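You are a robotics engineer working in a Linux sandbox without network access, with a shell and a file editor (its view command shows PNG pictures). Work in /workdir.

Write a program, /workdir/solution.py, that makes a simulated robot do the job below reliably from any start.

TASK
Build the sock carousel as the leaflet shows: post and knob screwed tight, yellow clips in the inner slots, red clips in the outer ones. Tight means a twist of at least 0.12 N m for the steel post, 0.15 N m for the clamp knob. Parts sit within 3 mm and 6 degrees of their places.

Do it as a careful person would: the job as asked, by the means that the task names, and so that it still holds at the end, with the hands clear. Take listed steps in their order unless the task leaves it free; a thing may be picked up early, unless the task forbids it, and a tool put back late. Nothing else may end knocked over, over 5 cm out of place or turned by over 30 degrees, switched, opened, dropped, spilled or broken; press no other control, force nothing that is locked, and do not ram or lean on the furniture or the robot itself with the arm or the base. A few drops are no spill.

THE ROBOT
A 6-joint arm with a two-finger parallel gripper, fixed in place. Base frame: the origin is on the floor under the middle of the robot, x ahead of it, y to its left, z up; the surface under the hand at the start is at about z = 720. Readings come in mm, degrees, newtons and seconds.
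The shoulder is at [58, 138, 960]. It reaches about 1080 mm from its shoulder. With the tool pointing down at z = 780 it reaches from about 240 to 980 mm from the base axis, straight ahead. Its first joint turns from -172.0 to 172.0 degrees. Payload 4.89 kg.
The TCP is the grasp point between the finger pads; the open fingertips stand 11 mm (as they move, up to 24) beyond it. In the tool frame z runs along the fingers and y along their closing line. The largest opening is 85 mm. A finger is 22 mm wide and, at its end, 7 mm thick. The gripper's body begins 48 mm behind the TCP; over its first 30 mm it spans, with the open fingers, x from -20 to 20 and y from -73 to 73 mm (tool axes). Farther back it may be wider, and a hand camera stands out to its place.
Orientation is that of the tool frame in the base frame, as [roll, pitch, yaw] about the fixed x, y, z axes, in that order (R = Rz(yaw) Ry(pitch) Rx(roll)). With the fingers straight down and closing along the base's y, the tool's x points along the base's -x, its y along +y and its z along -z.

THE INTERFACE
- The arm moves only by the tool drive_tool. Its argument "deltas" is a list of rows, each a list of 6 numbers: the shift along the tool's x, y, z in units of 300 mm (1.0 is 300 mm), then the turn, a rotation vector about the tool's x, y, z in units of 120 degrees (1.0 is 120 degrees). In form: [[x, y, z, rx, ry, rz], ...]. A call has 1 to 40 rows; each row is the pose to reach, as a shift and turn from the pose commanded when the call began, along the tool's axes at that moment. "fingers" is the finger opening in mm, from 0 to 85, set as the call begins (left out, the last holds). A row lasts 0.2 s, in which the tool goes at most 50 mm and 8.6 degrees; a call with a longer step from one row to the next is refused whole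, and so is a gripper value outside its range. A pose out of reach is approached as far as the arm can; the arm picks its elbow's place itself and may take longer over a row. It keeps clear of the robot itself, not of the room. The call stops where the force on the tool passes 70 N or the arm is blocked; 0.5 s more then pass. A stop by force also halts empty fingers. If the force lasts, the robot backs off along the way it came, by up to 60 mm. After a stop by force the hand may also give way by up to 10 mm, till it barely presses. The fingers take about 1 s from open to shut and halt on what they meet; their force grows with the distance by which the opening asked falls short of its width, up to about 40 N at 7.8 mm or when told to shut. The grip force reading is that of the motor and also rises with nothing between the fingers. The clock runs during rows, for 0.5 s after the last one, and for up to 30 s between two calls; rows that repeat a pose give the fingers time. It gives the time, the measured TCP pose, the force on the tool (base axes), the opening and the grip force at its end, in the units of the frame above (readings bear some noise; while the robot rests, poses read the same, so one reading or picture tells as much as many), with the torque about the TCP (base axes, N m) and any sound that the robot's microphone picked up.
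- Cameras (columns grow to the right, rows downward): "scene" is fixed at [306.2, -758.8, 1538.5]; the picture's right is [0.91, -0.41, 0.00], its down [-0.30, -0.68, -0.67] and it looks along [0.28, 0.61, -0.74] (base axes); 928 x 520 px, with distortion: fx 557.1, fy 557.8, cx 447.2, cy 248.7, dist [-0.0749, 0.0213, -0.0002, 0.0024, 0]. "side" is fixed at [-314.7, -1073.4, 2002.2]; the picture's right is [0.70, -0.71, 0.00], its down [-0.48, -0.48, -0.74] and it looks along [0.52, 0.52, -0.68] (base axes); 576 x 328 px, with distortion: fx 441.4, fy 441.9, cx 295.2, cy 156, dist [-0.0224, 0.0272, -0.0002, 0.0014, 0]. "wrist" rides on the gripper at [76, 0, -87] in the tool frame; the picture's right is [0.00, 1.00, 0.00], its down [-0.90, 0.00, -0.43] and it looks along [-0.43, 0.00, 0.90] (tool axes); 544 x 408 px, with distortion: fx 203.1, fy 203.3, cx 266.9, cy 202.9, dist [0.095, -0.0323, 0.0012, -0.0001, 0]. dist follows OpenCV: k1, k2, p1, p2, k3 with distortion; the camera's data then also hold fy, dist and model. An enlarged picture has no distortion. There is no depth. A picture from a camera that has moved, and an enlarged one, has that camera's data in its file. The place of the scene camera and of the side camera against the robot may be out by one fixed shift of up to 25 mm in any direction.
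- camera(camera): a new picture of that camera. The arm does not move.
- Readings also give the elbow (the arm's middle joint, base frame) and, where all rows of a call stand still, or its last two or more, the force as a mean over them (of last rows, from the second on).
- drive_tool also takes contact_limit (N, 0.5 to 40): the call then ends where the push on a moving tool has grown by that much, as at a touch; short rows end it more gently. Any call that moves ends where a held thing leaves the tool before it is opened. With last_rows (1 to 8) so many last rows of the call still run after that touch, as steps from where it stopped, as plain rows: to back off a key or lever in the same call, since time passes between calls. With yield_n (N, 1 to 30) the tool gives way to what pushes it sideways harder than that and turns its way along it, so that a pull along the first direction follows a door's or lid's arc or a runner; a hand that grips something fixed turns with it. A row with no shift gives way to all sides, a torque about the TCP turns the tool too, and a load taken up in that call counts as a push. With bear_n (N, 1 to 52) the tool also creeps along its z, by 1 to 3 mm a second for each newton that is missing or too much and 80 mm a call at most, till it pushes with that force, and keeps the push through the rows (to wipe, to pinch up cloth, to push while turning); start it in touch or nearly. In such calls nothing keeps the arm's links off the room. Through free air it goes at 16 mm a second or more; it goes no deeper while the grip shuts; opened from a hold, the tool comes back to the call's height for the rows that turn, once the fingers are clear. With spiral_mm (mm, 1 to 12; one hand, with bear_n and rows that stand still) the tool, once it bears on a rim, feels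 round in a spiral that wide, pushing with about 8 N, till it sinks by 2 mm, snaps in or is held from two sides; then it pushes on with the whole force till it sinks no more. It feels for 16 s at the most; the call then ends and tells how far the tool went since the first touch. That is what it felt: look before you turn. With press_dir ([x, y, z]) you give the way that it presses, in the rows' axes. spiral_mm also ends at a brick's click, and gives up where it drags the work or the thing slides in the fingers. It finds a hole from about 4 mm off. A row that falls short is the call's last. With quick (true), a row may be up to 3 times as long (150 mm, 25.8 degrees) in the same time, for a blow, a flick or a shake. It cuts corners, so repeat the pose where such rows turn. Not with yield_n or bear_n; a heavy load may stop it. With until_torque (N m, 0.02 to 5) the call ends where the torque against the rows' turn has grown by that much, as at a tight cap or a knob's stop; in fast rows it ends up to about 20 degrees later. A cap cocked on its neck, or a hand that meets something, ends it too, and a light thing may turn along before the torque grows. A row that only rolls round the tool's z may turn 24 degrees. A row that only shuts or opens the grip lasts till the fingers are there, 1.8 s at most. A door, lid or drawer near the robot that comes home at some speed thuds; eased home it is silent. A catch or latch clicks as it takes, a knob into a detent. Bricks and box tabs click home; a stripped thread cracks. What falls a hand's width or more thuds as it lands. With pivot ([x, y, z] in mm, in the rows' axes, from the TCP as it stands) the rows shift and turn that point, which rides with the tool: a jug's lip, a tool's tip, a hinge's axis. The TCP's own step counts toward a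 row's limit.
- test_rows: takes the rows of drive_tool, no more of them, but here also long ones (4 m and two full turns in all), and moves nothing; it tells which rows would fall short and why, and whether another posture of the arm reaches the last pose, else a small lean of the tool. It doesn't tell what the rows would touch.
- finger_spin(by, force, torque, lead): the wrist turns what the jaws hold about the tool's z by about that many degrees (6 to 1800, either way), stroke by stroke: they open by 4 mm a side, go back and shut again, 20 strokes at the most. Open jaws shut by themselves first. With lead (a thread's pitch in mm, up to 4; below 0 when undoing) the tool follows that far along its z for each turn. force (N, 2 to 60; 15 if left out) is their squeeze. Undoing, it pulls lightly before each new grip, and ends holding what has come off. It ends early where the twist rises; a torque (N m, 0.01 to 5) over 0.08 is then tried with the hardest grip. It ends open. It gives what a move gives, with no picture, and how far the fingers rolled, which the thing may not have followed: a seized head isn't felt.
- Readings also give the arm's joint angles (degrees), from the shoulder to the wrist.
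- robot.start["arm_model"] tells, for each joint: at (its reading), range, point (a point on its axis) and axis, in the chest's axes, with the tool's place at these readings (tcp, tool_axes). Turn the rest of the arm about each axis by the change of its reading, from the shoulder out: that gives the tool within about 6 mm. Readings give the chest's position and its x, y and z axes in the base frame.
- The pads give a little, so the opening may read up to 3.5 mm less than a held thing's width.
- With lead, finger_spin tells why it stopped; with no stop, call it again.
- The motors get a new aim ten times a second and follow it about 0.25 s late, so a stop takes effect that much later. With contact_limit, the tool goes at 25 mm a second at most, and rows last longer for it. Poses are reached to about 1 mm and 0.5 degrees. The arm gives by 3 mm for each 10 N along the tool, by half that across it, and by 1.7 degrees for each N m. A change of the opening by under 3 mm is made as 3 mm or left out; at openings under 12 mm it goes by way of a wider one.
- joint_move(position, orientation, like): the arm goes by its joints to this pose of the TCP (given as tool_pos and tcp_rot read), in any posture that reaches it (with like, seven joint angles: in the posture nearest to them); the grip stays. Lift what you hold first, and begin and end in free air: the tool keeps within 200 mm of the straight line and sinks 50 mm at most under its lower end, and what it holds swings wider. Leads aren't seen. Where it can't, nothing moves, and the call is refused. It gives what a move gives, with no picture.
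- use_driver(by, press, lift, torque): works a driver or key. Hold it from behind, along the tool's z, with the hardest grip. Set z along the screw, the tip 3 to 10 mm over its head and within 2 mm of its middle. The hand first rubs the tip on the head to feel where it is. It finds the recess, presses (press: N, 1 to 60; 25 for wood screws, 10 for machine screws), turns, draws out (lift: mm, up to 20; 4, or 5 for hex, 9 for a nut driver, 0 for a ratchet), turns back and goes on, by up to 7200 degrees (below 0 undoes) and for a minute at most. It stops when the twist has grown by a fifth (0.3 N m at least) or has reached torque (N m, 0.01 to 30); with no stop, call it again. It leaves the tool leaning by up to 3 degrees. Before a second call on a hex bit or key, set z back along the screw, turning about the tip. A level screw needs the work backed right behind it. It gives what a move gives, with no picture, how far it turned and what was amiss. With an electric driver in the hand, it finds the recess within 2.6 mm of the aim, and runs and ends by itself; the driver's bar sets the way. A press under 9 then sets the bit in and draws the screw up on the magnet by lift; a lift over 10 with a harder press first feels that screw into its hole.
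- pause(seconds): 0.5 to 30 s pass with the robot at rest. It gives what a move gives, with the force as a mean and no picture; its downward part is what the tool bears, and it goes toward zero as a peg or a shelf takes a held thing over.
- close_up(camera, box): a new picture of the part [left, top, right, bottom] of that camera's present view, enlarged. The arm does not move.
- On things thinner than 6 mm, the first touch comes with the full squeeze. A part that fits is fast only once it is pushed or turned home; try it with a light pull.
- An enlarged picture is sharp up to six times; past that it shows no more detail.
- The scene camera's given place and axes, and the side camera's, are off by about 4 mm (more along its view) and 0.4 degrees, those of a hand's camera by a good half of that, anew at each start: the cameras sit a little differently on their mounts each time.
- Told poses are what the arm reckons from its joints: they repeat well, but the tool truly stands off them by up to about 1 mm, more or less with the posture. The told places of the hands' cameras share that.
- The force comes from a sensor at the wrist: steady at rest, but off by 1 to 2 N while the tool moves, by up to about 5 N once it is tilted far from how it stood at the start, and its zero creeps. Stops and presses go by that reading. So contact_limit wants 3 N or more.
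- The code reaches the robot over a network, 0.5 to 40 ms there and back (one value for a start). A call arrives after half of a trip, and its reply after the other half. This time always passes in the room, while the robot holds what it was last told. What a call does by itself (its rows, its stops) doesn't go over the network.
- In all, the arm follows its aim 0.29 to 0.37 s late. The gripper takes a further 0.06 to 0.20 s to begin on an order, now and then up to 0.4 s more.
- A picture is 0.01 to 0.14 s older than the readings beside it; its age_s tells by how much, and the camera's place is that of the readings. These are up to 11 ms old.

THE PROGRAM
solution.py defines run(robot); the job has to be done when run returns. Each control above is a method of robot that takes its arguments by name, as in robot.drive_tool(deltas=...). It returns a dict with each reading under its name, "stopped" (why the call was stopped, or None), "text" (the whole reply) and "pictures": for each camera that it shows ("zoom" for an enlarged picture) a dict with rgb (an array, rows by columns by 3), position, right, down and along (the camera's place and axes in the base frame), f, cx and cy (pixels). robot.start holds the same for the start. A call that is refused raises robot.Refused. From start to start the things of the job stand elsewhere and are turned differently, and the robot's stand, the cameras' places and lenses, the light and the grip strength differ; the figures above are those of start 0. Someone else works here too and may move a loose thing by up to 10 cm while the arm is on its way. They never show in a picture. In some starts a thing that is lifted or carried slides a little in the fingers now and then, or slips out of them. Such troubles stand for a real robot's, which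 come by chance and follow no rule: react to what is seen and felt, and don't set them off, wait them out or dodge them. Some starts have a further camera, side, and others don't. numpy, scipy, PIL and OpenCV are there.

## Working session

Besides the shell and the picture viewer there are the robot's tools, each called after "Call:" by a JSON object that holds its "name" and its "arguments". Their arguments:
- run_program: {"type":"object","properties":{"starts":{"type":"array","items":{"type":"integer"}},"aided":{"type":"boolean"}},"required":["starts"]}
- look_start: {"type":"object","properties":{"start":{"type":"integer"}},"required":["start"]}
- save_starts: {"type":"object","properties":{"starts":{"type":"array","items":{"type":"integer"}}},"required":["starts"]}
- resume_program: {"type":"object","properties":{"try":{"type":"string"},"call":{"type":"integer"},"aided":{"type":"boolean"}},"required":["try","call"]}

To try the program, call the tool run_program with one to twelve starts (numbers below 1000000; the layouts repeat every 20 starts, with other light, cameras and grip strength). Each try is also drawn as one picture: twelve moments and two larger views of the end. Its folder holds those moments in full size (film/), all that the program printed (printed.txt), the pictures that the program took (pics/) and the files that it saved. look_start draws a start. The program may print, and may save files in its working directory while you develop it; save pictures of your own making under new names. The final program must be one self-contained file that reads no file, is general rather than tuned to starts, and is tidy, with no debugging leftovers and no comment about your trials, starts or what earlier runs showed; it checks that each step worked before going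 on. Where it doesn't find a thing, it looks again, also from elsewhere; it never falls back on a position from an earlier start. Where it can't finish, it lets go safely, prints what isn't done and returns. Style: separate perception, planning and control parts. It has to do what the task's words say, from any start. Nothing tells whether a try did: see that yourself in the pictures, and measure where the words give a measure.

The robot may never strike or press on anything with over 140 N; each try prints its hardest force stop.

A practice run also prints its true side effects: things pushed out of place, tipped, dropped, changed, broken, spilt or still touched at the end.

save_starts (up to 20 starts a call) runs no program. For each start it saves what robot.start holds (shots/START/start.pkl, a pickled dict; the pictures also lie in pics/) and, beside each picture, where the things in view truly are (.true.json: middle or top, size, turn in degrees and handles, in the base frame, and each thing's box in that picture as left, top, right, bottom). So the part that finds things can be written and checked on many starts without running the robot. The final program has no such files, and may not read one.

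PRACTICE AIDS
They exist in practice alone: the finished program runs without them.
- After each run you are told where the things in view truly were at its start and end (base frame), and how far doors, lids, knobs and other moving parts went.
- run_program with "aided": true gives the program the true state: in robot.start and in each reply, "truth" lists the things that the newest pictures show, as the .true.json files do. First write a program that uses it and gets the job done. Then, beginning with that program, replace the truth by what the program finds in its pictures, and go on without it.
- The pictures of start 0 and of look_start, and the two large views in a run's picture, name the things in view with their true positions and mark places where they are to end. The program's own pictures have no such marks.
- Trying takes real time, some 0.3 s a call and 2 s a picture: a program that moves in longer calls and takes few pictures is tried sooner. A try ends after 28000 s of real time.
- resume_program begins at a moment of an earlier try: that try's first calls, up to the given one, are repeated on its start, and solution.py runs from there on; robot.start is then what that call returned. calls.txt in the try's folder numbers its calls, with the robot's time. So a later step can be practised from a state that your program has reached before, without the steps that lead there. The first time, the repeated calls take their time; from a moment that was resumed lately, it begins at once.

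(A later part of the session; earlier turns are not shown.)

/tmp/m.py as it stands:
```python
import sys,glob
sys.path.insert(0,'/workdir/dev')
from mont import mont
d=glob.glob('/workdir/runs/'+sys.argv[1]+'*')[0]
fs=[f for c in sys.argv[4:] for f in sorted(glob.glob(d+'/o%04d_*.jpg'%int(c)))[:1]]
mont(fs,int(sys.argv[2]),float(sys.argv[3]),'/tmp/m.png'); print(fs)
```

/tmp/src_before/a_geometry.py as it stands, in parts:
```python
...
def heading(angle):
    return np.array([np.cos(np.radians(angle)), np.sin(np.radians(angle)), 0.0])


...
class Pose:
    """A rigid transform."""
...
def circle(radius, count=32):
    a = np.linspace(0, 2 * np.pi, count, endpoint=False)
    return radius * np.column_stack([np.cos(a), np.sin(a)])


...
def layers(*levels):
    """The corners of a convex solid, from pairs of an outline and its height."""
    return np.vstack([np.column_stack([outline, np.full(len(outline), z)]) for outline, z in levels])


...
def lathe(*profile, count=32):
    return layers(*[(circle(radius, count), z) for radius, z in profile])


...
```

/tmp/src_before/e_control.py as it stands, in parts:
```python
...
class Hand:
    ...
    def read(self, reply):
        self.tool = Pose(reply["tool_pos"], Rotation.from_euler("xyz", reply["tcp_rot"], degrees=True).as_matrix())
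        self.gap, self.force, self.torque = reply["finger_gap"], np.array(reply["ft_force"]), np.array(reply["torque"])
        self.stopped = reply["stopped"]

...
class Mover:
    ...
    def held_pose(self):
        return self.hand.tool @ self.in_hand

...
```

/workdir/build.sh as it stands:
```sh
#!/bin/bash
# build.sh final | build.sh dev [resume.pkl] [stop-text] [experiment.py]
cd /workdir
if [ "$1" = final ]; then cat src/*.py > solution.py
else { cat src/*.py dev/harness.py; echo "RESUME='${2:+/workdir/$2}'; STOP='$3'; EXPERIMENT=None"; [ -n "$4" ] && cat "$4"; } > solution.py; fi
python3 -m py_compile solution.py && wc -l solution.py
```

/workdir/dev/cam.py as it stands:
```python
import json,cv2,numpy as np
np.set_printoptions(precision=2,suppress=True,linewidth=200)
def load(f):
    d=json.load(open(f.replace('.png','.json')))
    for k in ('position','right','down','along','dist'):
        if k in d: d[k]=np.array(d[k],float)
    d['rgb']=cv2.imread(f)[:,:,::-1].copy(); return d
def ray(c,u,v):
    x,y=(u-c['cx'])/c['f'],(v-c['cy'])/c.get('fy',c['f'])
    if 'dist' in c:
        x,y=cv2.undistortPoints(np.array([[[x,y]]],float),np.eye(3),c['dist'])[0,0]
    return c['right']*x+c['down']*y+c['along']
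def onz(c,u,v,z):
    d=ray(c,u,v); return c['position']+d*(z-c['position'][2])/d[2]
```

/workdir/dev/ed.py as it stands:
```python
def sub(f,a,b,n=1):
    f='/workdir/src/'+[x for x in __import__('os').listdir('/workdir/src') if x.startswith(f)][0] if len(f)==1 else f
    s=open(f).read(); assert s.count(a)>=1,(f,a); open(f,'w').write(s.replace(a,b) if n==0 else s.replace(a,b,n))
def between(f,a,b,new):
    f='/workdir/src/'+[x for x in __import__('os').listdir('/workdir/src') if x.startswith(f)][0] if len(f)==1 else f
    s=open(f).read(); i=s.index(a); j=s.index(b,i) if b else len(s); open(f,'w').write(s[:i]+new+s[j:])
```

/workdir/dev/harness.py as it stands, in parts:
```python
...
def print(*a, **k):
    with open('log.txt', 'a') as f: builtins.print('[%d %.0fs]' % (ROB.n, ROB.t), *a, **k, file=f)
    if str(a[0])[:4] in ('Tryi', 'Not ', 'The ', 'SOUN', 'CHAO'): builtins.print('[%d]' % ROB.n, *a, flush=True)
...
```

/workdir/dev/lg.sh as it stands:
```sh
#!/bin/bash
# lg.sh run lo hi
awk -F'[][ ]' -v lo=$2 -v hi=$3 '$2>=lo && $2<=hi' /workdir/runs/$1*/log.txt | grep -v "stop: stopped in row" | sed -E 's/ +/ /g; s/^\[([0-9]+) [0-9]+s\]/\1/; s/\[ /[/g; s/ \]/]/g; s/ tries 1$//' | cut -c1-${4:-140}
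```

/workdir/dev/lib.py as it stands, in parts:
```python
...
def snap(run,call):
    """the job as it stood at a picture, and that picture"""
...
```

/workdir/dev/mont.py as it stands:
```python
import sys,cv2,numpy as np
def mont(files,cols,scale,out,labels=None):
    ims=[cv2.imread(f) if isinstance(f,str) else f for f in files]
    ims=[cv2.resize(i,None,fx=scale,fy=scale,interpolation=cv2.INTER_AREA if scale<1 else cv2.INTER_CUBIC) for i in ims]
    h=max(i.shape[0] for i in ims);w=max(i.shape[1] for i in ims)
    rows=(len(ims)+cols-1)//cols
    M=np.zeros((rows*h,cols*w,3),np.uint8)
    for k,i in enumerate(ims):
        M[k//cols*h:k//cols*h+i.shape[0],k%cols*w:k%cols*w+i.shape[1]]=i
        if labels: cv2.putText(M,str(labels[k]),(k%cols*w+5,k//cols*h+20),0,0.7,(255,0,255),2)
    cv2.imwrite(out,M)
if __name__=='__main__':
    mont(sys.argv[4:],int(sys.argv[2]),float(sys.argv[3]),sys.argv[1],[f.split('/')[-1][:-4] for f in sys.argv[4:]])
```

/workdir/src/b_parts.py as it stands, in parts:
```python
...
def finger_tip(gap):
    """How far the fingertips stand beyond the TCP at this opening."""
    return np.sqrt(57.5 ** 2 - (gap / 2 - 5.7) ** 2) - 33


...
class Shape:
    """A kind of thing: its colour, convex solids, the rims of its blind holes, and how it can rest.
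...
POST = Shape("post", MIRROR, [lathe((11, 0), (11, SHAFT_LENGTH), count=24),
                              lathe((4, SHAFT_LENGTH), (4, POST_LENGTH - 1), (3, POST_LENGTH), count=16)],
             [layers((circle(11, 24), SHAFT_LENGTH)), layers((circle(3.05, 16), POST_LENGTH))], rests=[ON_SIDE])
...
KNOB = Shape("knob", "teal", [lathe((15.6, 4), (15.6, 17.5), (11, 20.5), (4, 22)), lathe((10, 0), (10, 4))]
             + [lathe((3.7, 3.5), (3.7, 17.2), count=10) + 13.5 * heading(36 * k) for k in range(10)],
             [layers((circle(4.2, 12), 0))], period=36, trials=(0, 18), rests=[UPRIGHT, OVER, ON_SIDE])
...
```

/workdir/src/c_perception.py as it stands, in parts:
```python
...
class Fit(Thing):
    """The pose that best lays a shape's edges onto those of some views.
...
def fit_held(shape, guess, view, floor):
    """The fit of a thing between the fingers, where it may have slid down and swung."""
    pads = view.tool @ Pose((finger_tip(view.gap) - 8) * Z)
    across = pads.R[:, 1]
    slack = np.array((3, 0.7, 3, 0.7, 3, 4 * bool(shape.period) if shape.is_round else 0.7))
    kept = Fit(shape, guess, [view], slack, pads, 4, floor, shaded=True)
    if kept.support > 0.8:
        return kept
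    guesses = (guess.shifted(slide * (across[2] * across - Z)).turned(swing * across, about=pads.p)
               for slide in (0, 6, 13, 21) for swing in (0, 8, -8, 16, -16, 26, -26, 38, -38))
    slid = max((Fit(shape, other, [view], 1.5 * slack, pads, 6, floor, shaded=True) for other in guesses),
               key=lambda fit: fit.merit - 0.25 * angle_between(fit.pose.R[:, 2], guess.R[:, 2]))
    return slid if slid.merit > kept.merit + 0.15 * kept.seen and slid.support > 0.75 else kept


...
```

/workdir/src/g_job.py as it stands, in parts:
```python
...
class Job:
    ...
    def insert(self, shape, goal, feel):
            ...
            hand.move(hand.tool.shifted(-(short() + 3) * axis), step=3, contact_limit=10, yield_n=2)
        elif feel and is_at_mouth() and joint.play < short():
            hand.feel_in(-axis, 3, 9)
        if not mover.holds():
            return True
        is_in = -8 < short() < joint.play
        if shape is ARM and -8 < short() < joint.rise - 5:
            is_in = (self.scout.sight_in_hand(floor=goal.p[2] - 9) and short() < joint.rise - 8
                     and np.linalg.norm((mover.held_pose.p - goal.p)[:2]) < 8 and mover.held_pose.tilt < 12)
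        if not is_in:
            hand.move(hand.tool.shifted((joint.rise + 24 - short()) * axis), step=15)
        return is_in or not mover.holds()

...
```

```bash
cd /workdir && python - <<'E'
exec(open('/workdir/dev/ed.py').read())
sub('c','''               for slide in (0, 6, 13, 21) for swing in (0, 8, -8, 16, -16, 26, -26, 38, -38))''','''               for slide in (0, 6, 13, 21) + (30, 40) * (shape is POST)
               for swing in (0, 8, -8, 16, -16, 26, -26, 38, -38))''')
E
python /tmp/tp.py post; python /tmp/tp.py arm; python /tmp/tp.py "red clip";  python /tmp/tp.py knob; dev/lg.sh 037_start169 96 150 160
```

```text
122 mean 0.88 (0.88) min 0.77 (0.79)
026_start88 38 0.77 (0.88) [ 1.1 -0.4 -0.7] [ 0.6  0.6 -0. ] was [0.9 0.  0.5] [0.5 0.5 0. ]
031_start141 116 0.93 (0.89) [ 1.6 -0.7 -4.4] [-0.7 -0.5 -0. ] was [ 2.1 -1.6 -3. ] [-1.1 -0.7 -0. ]
031_start151 51 0.86 (0.86) [-0.4 -1.1  0.1] [-0.4 -0.1 -0.1] was [-0.5 -1.2  1. ] [-0.4 -0.1 -0.1]
037_start158 49 0.78 (0.86) [-0.1 -1.1  0.1] [-0.2  0.2 -0.3] was [-0.  -1.1 -0.8] [-0.2  0.1 -0.2]
037_start158 51 0.87 (0.87) [-1.5 -0.6  0.5] [-0.1 -0.3 -0.2] was [-3.4  3.5  1. ] [8.4 3.7 0.6]
037_start158 53 0.83 (0.86) [ 1.8 -3.9  0.2] [-8.4 -4.  -1.2] was [-0.1  0.1  0. ] [0. 0. 0.]
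037_start159 54 0.93 (0.91) [ -0.4  -0.1 -38.2] [0.6 0.2 0. ] was [ -0.6   0.3 -37.2] [0.5 0.2 0. ]
770 mean 0.93 (0.94) min 0.35 (0.00)
026_start82 151 0.92 (0.97) [-0.1 -0.2 -0.4] [0.1 0.1 0.1] was [-0.3 -0.9 -0.8] [ 0.2 -0.1  0. ]
027_start105 144 0.95 (0.95) [-0.3 -0.3 -0.4] [-0.   0.5  0. ] was [ 0.1 -0.4 -0.3] [-0.1 -0.3 -0. ]
027_start109 167 0.78 (0.69) [-0.1  0.6 -2.3] [2.1 2.  0.1] was [-0.1  0.3 -1.8] [0.9 2.  0.2]
027_start109 192 0.88 (0.88) [-0.8 -0.6 -1.9] [-3.2  2.7  0.4] was [-0.9 -0.5 -1.5] [-2.1  2.3  0.3]
027_start109 217 0.98 (0.00) [ 16.9   2.8 -15.8] [  7.9 -47.4   0.4] was [0. 0. 0.] [0. 0. 0.]
027_start93 121 0.83 (0.85) [ 0.1 -0.3 -0.5] [ 0.5  0.1 -0.1] was [ 0.4 -0.6 -0.4] [-0.2 -0.2 -0.1]
027_start94 157 0.79 (0.73) [-0.5 -0.  -1.9] [ 1.   3.  -0.2] was [-0.7  0.2 -1.2] [ 0.9  2.1 -0.1]
030_start133 233 0.91 (0.96) [-0.8 -0.4  0.2] [ 0.6  0.9 -0.1] was [-0.3 -0.3  0.1] [-0.   0.1 -0.1]
030_start138 195 0.35 (0.35) [-2.1  0.5 -2.5] [-0.6 -1.9  0.1] was [-2.1  0.5 -2.5] [-0.6 -1.9  0.1]
030_start138 239 0.90 (0.92) [-0.3  0.1 -0.1] [ 0.8  0.6 -0. ] was [-0.1 -0.2 -0. ] [ 0.3  0.  -0.1]
031_start140 124 0.64 (0.86) [ 0.9 -0.2 -0.4] [-0.2  0.1  0.1] was [ -2.1   1.2 -12.6] [ 6.3 10.6 -0.2]
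031_start140 142 0.71 (0.81) [ 0.1  0.2 -0.6] [-0.1  0.2 -0.1] was [0.3 0.7 5.8] [ 3.3 -4.7  0.2]
031_start145 158 0.90 (0.91) [ 0.1  0.3 -0.1] [0.2 0.5 0.1] was [ 0.5  0.1 -0.1] [-0.1 -0.2  0.1]
031_start146 156 0.93 (0.92) [ 0.3  0.1 -0.2] [ 0.1  0.6 -0.1] was [ 1.  -0.2 -0.3] [-0.1 -0.1 -0.1]
037_start152 137 0.84 (0.90) [-0.3 -0.2 -0.2] [-0.3  0.4 -0.2] was [-0.1 -0.   0.1] [ 0.2 -0.2 -0.2]
037_start153 181 0.92 (0.96) [-0.1  0.1 -0.4] [ 0.9 -0.   0. ] was [-0.  -0.2 -0.5] [-0.1  0.   0. ]
037_start155 128 0.87 (0.90) [-0.5 -0.2  0.2] [-0.6  0.8  0.1] was [ 0.1 -0.1  0.4] [-0.2 -0.4  0. ]
037_start156 143 0.98 (0.93) [  9.8 -14.9 -18.4] [-35.7 -25.2   0.5] was [  6.   -9.2 -14.2] [-23.4 -16.6   0.1]
037_start158 230 0.97 (0.98) [ 0.1 -0.4 -0.1] [ 0.4 -0.   0. ] was [ 0.1 -0.2 -0.9] [1.3 0.2 0. ]
037_start161 194 0.90 (0.91) [-0.2 -0.  -0.5] [-0.2  0.1  0.1] was [ 0.1  0.3 -0.4] [ 0.3 -0.4  0.1]
037_start165 149 0.94 (0.97) [0.2 0.  0. ] [-0.1  0.4  0.1] was [ 0.6 -0.   0.1] [-0.1 -0.3  0.1]
037_start169 291 0.89 (0.91) [-0.2  0.2 -0.2] [-0.   0.4  0.1] was [ 0.2  0.4 -0.2] [ 0.2 -0.3  0. ]
486 mean 0.91 (0.91) min 0.71 (0.71)
154 mean 0.85 (0.85) min 0.54 (0.54)
026_start89 319 0.69 (0.69) [ 0.4  0.7 -1. ] [ 0.3 -0.1 -0.1] was [ 0.4  0.7 -1. ] [ 0.3 -0.1 -0.1]
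026_start91 414 0.69 (0.69) [ 1.   0.3 -0.8] [1.  0.1 0. ] was [ 1.   0.3 -0.8] [1.  0.1 0. ]
031_start140 227 0.66 (0.66) [ 0.6  1.1 -0.1] [-0.7 -0.5  0.6] was [ 0.6  1.1 -0.1] [-0.7 -0.5  0.6]
031_start145 256 0.54 (0.54) [ 1.3  1.3 -0.9] [-0.1 -2.4  0.1] was [ 1.3  1.3 -0.9] [-0.1 -2.4  0.1]
037_start157 222 0.69 (0.69) [ 0.2 -1.3 -0.2] [-0.3 -0.5  0.1] was [ 0.2 -1.3 -0.2] [-0.3 -0.5  0.1]
037_start169 354 0.56 (0.56) [ 0.5  2.2 -0.8] [-0.4 -0.2  1.8] was [ 0.5  2.2 -0.8] [-0.4 -0.2  1.8]
96 roll asked 324 off by 169.5 MET after 133.7 T [0.16 0.11 -0.09] F [-1.6 -1.4 0.3]
106 TIGHTEN 0.29 calls 9
108 STEP fit the hub
108 route hub [578.6 -111.3 718.8] yaw 11.0 tilt 0.6 cost 0.3 at [0. 0. 29.] lean 1/0 j6 22/-12 open 72 0.1s
110 loose hub sup 0.00 n464 shift [0. 0. 0.] turn [-0.2 0.1 18.] tries 5
112 anyhow hub sup 0.00 n400 shift [1.6 2.7 28.] turn [101.2 -25.8 -63.] tries 26
112 Trying again, since the hub is not where it was.
136 again arm [904.6 204.7 719.4] yaw 178.4 tilt 179.7 sup 0.52 n365
136 stock True {'arm': 5, 'cover': 1, 'knob': 1, 'yellow clip': 5, 'red clip': 5, 'hub': 1} 11.0s level 720.0
136 new hub [627.6 -183.5 719.8] yaw 10.4 tilt 0.1
136 new arm [903.6 196.3 737.1] yaw 178.6 tilt 81.9
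136 route hub [627.6 -183.5 719.8] yaw 10.4 tilt 0.1 cost 0.3 at [0. 0. 29.] lean 0/0 j6 19/-12 open 72 0.0s
138 loose hub sup 0.97 n462 shift [0.7 -0.9 -0.5] turn [0.1 0.2 -0.]
139 move err [-0.81 0.69 0.22] F [-0.5 -0.2 0.3] gap 71.9
142 held hub sup 0.98 n445 shift [2.7 1. -0.4] turn [0.1 -0.2 0.1]
144 held hub sup 0.97 n406 shift [0.6 -0.5 -0.4] turn [0. 0.2 0.1]
144 fitted post's top sup 0.93 n39 shift [-1. 0.9 0.] turn [-0. -0. 0.]
146 move err [0.22 -0.3 1.26] F [-0.2 -0.2 2.3] gap 57.8
149 fitted hub sup 0.96 n429 shift [0.3 -0.4 -0.4] turn [-0.1 0. 0.]
150 find_turn True 0.0
150 STEP fit the arm
150 route arm [708.9 -47.4 755.4] yaw 15.0 tilt 10.3 cost 0.3 at [32. 0. 11.] lean 5/5 j6 -28/-0 open 38 1.4s
```

```bash
cd /workdir && dev/lg.sh 031_start140 117 147 160; python /tmp/m.py 031_start145 3 0.9 256 >/dev/null; cp /tmp/m.png /tmp/m1.png;  python /tmp/m.py 037_start169 3 0.9 354 >/dev/null; python -c "
import cv2,numpy as np
a=cv2.imread('/tmp/m1.png')[:, :490];b=cv2.imread('/tmp/m.png')[:, :490]; cv2.imwrite('/tmp/m.png',np.hstack([a,b]))"
```

```text
118 held arm sup 0.76 n118 shift [1.2 0.5 0.3] turn [-0.1 -0. -0.2] tries 37
118 fitted hub sup 0.90 n187 shift [0.6 -0.1 0.1] turn [0. 0.4 0.]
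120 move err [0.1 0.53 28.08] F [0.4 0.9 0.8] gap 23.9
122 move err [0.67 -0. 3.16] F [0.2 0.8 0.9] gap 23.9
124 held arm sup 0.86 n33 shift [-2.1 1.2 -12.6] turn [6.3 10.6 -0.2] tries 37
127 fitted arm sup 0.77 n340 shift [0.8 0.4 0.9] turn [-0.9 -0.9 0.4]
127 STEP fit the arm
127 route arm [553.8 18.7 754.9] yaw 17.0 tilt 10.2 cost 0.5 at [32. 0. 11.] lean 5/5 j6 -27/-70 open 38 0.0s
129 loose arm sup 0.95 n309 shift [-1.1 0.5 1.4] turn [0. 0.5 0.1]
131 anyhow arm sup 0.95 n566 shift [0.2 0.1 -0.5] turn [0.2 -0.3 -0.] tries 17
133 move err [0.56 0.09 -0.07] F [0. 0.5 -0.1] gap 38.8
136 held arm sup 0.94 n166 shift [-0.4 -0.5 -0.2] turn [0.4 0.4 0.2]
138 held arm sup 0.89 n157 shift [-0.2 -0.8 -0.6] turn [0.1 0. -0.1]
138 fitted hub sup 0.91 n144 shift [0.1 -0.1 0.1] turn [0.3 0.5 0.3]
140 move err [-0.05 -0.54 2.58] F [0.8 0.5 0.6] gap 23.9
142 held arm sup 0.81 n153 shift [0.3 0.7 5.8] turn [3.3 -4.7 0.2] tries 37
145 fitted arm sup 0.93 n296 shift [1. -1. -2.2] turn [-1.3 1.5 -1.]
145 STEP fit the arm
145 route arm [458.4 290.7 776.3] yaw -69.0 tilt 16.2 cost 1.2 at [31. 0. 16.] lean 11/5 j6 79/69 open 38 0.1s
147 loose arm sup 0.93 n310 shift [0. 0.5 0.1] turn [0.7 -2.8 -0.9]
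```

View /tmp/m.png

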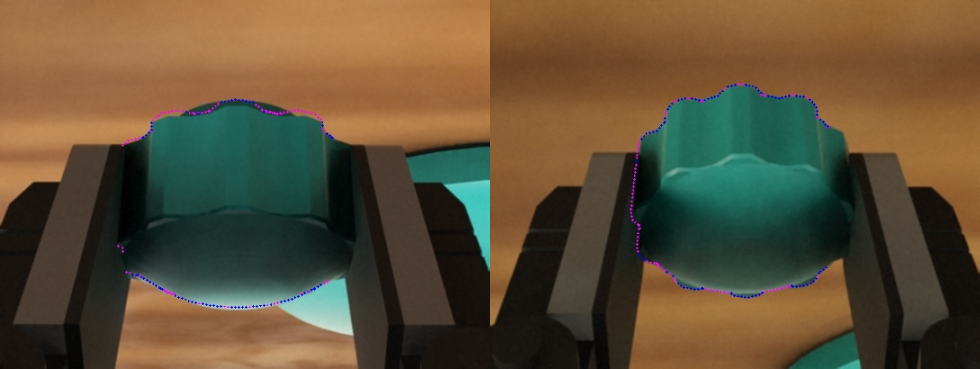

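```bash
cd /workdir && python - <<'E'
exec(open('/workdir/dev/ed.py').read())
sub('g','mover.held_pose.tilt < 12','mover.held_pose.tilt < 18')
E
dev/lg.sh 031_start145 250 270 160;  dev/lg.sh 037_start169 348 366 160
```

```text
251 anyhow knob sup 0.95 n348 shift [-0. 0. 0.] turn [0. -0.1 0.1] tries 22
253 move err [0.47 0.26 -0.46] F [-2.2 -1.2 1.8] gap 46.8
256 held knob sup 0.54 n160 shift [1.3 1.3 -0.9] turn [-0.1 -2.4 0.1] tries 37
258 held knob sup 0.76 n90 shift [-0.3 -0.2 0.2] turn [-0.5 -0.2 0.7] tries 37
258 fitted cover sup 0.91 n154 shift [-0.1 -0.7 0.1] turn [-0. -0.1 0.]
260 move err [1.31 -0.62 12.49] F [-0.8 -0.6 1.5] gap 31.2
262 SPIRAL [1.1 0.3 -3.3] [-5.3 -0.9 9.6] time_s: 536.8 tool_pos: [771.0, -115.4, 953.4] tcp_rot: [179.4, 26.6, 157.8] ft_force: [-5.3, -0.9, 9.6] mean force: [
265 fitted knob sup 0.90 n176 shift [-0.4 0.1 1.4] turn [-0.3 -0.3 -2.5]
265 STEP screw the knob tight
267 fitted knob sup 0.94 n196 shift [-0.1 0.2 1.6] turn [-0. 0. -2.4]
268 move err [-0.43 0.06 0.17] F [0.1 0. 0.5] gap 42.4
270 roll asked 324 off by 0.0 ran T [0.03 -0.06 0.] F [-2.2 -2. 2.3]
349 anyhow knob sup 0.90 n339 shift [-0. 0. 0.] turn [0. -0.3 0.2] tries 22
351 move err [0.18 0.56 0.12] F [-1.1 -0.5 -0.3] gap 47.5
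354 held knob sup 0.56 n176 shift [0.5 2.2 -0.8] turn [-0.4 -0.2 1.8] tries 37
356 held knob sup 0.85 n109 shift [-0.1 0.1 -0.2] turn [0.1 -0. 0.]
356 fitted cover sup 0.96 n151 shift [0.4 0.3 -0.] turn [-0. -0. -0.]
358 move err [0.68 -0.39 9.82] F [-0.2 -0.9 0.2] gap 32.0
362 fitted knob sup 0.88 n178 shift [0.1 -0.1 1.3] turn [-0.1 0.5 3.6]
362 STEP screw the knob tight
364 fitted knob sup 0.95 n187 shift [-3.2 -0.3 0.7] turn [0. -0. 4.]
365 move err [0.01 -0.15 0.92] F [-0.4 -0.5 0.3] gap 41.9
```

```bash
cd /workdir && cat > /tmp/tk.py <<'E'
exec(open('/workdir/dev/lib.py').read())
import re
data=[]
for d in sorted(glob.glob('/workdir/runs/02[67]_*')+glob.glob('/workdir/runs/03[17]_*')):
    run=d.split('/')[-1]
    for l in open(d+'/log.txt'):
        if 'held knob sup' in l:
            try: job,v=snap(run,int(l[1:].split()[0]))
            except Exception: continue
            data.append((job.mover.held_pose,v,fit_held(KNOB,job.mover.held_pose,v,-np.inf).pose))
def score(rc=10,hc=4,core=15.6,rib=3.7,at=13.5,lo=3.5,hi=17.2):
    K=Shape("knob","teal",[lathe((core,hc),(core,17.5),(11,20.5),(4,22)),lathe((rc,0),(rc,hc))]+[lathe((rib,lo),(rib,hi),count=10)+at*heading(36*k) for k in range(10)],[layers((circle(4.2,12),0))],period=36)
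    s=[];sh=[]
    for g,v,p in data:
        pads=v.tool@Pose((finger_tip(v.gap)-8)*Z)
        f=Fit(K,g,[v],np.array((3,.7,3,.7,3,4)),pads,4,shaded=True); s.append(f.support); sh.append(np.linalg.norm(f.pose.p-g.p))
    return np.round([np.mean(s),np.percentile(s,5),np.min(s),np.mean(sh)],3)
print(len(data),score())
for k,vals in dict(rc=(11,12,13),core=(15.2,16),rib=(3.3,4.1),at=(13.1,13.9),lo=(4.2,5),hi=(16.2,18)).items():
    for x in vals: print(k,x,score(**{k:x}))
E
time python /tmp/tk.py
```

```text
134 [0.85 0.71 0.54 0.88]
rc 11 [0.85 0.7  0.56 0.89]
rc 12 [0.85 0.71 0.58 0.88]
rc 13 [0.85 0.7  0.54 0.89]
core 15.2 [0.69 0.56 0.48 1.02]
core 16 [0.84 0.7  0.55 1.59]
rib 3.3 [0.81 0.68 0.53 1.77]
rib 4.1 [0.69 0.56 0.48 2.25]
at 13.1 [0.85 0.73 0.52 1.44]
at 13.9 [0.7  0.57 0.48 1.83]
lo 4.2 [0.84 0.71 0.52 1.  ]
lo 5 [0.73 0.6  0.49 1.51]
hi 16.2 [0.69 0.55 0.48 1.21]
hi 18 [0.76 0.66 0.47 1.86]
real	0m52.483s
user	0m51.890s
sys	0m0.691s
```

```bash
cd /workdir && awk 'length>120' src/*.py; cp -r src src_039 && ./build.sh dev
```

```text
2384 solution.py
```

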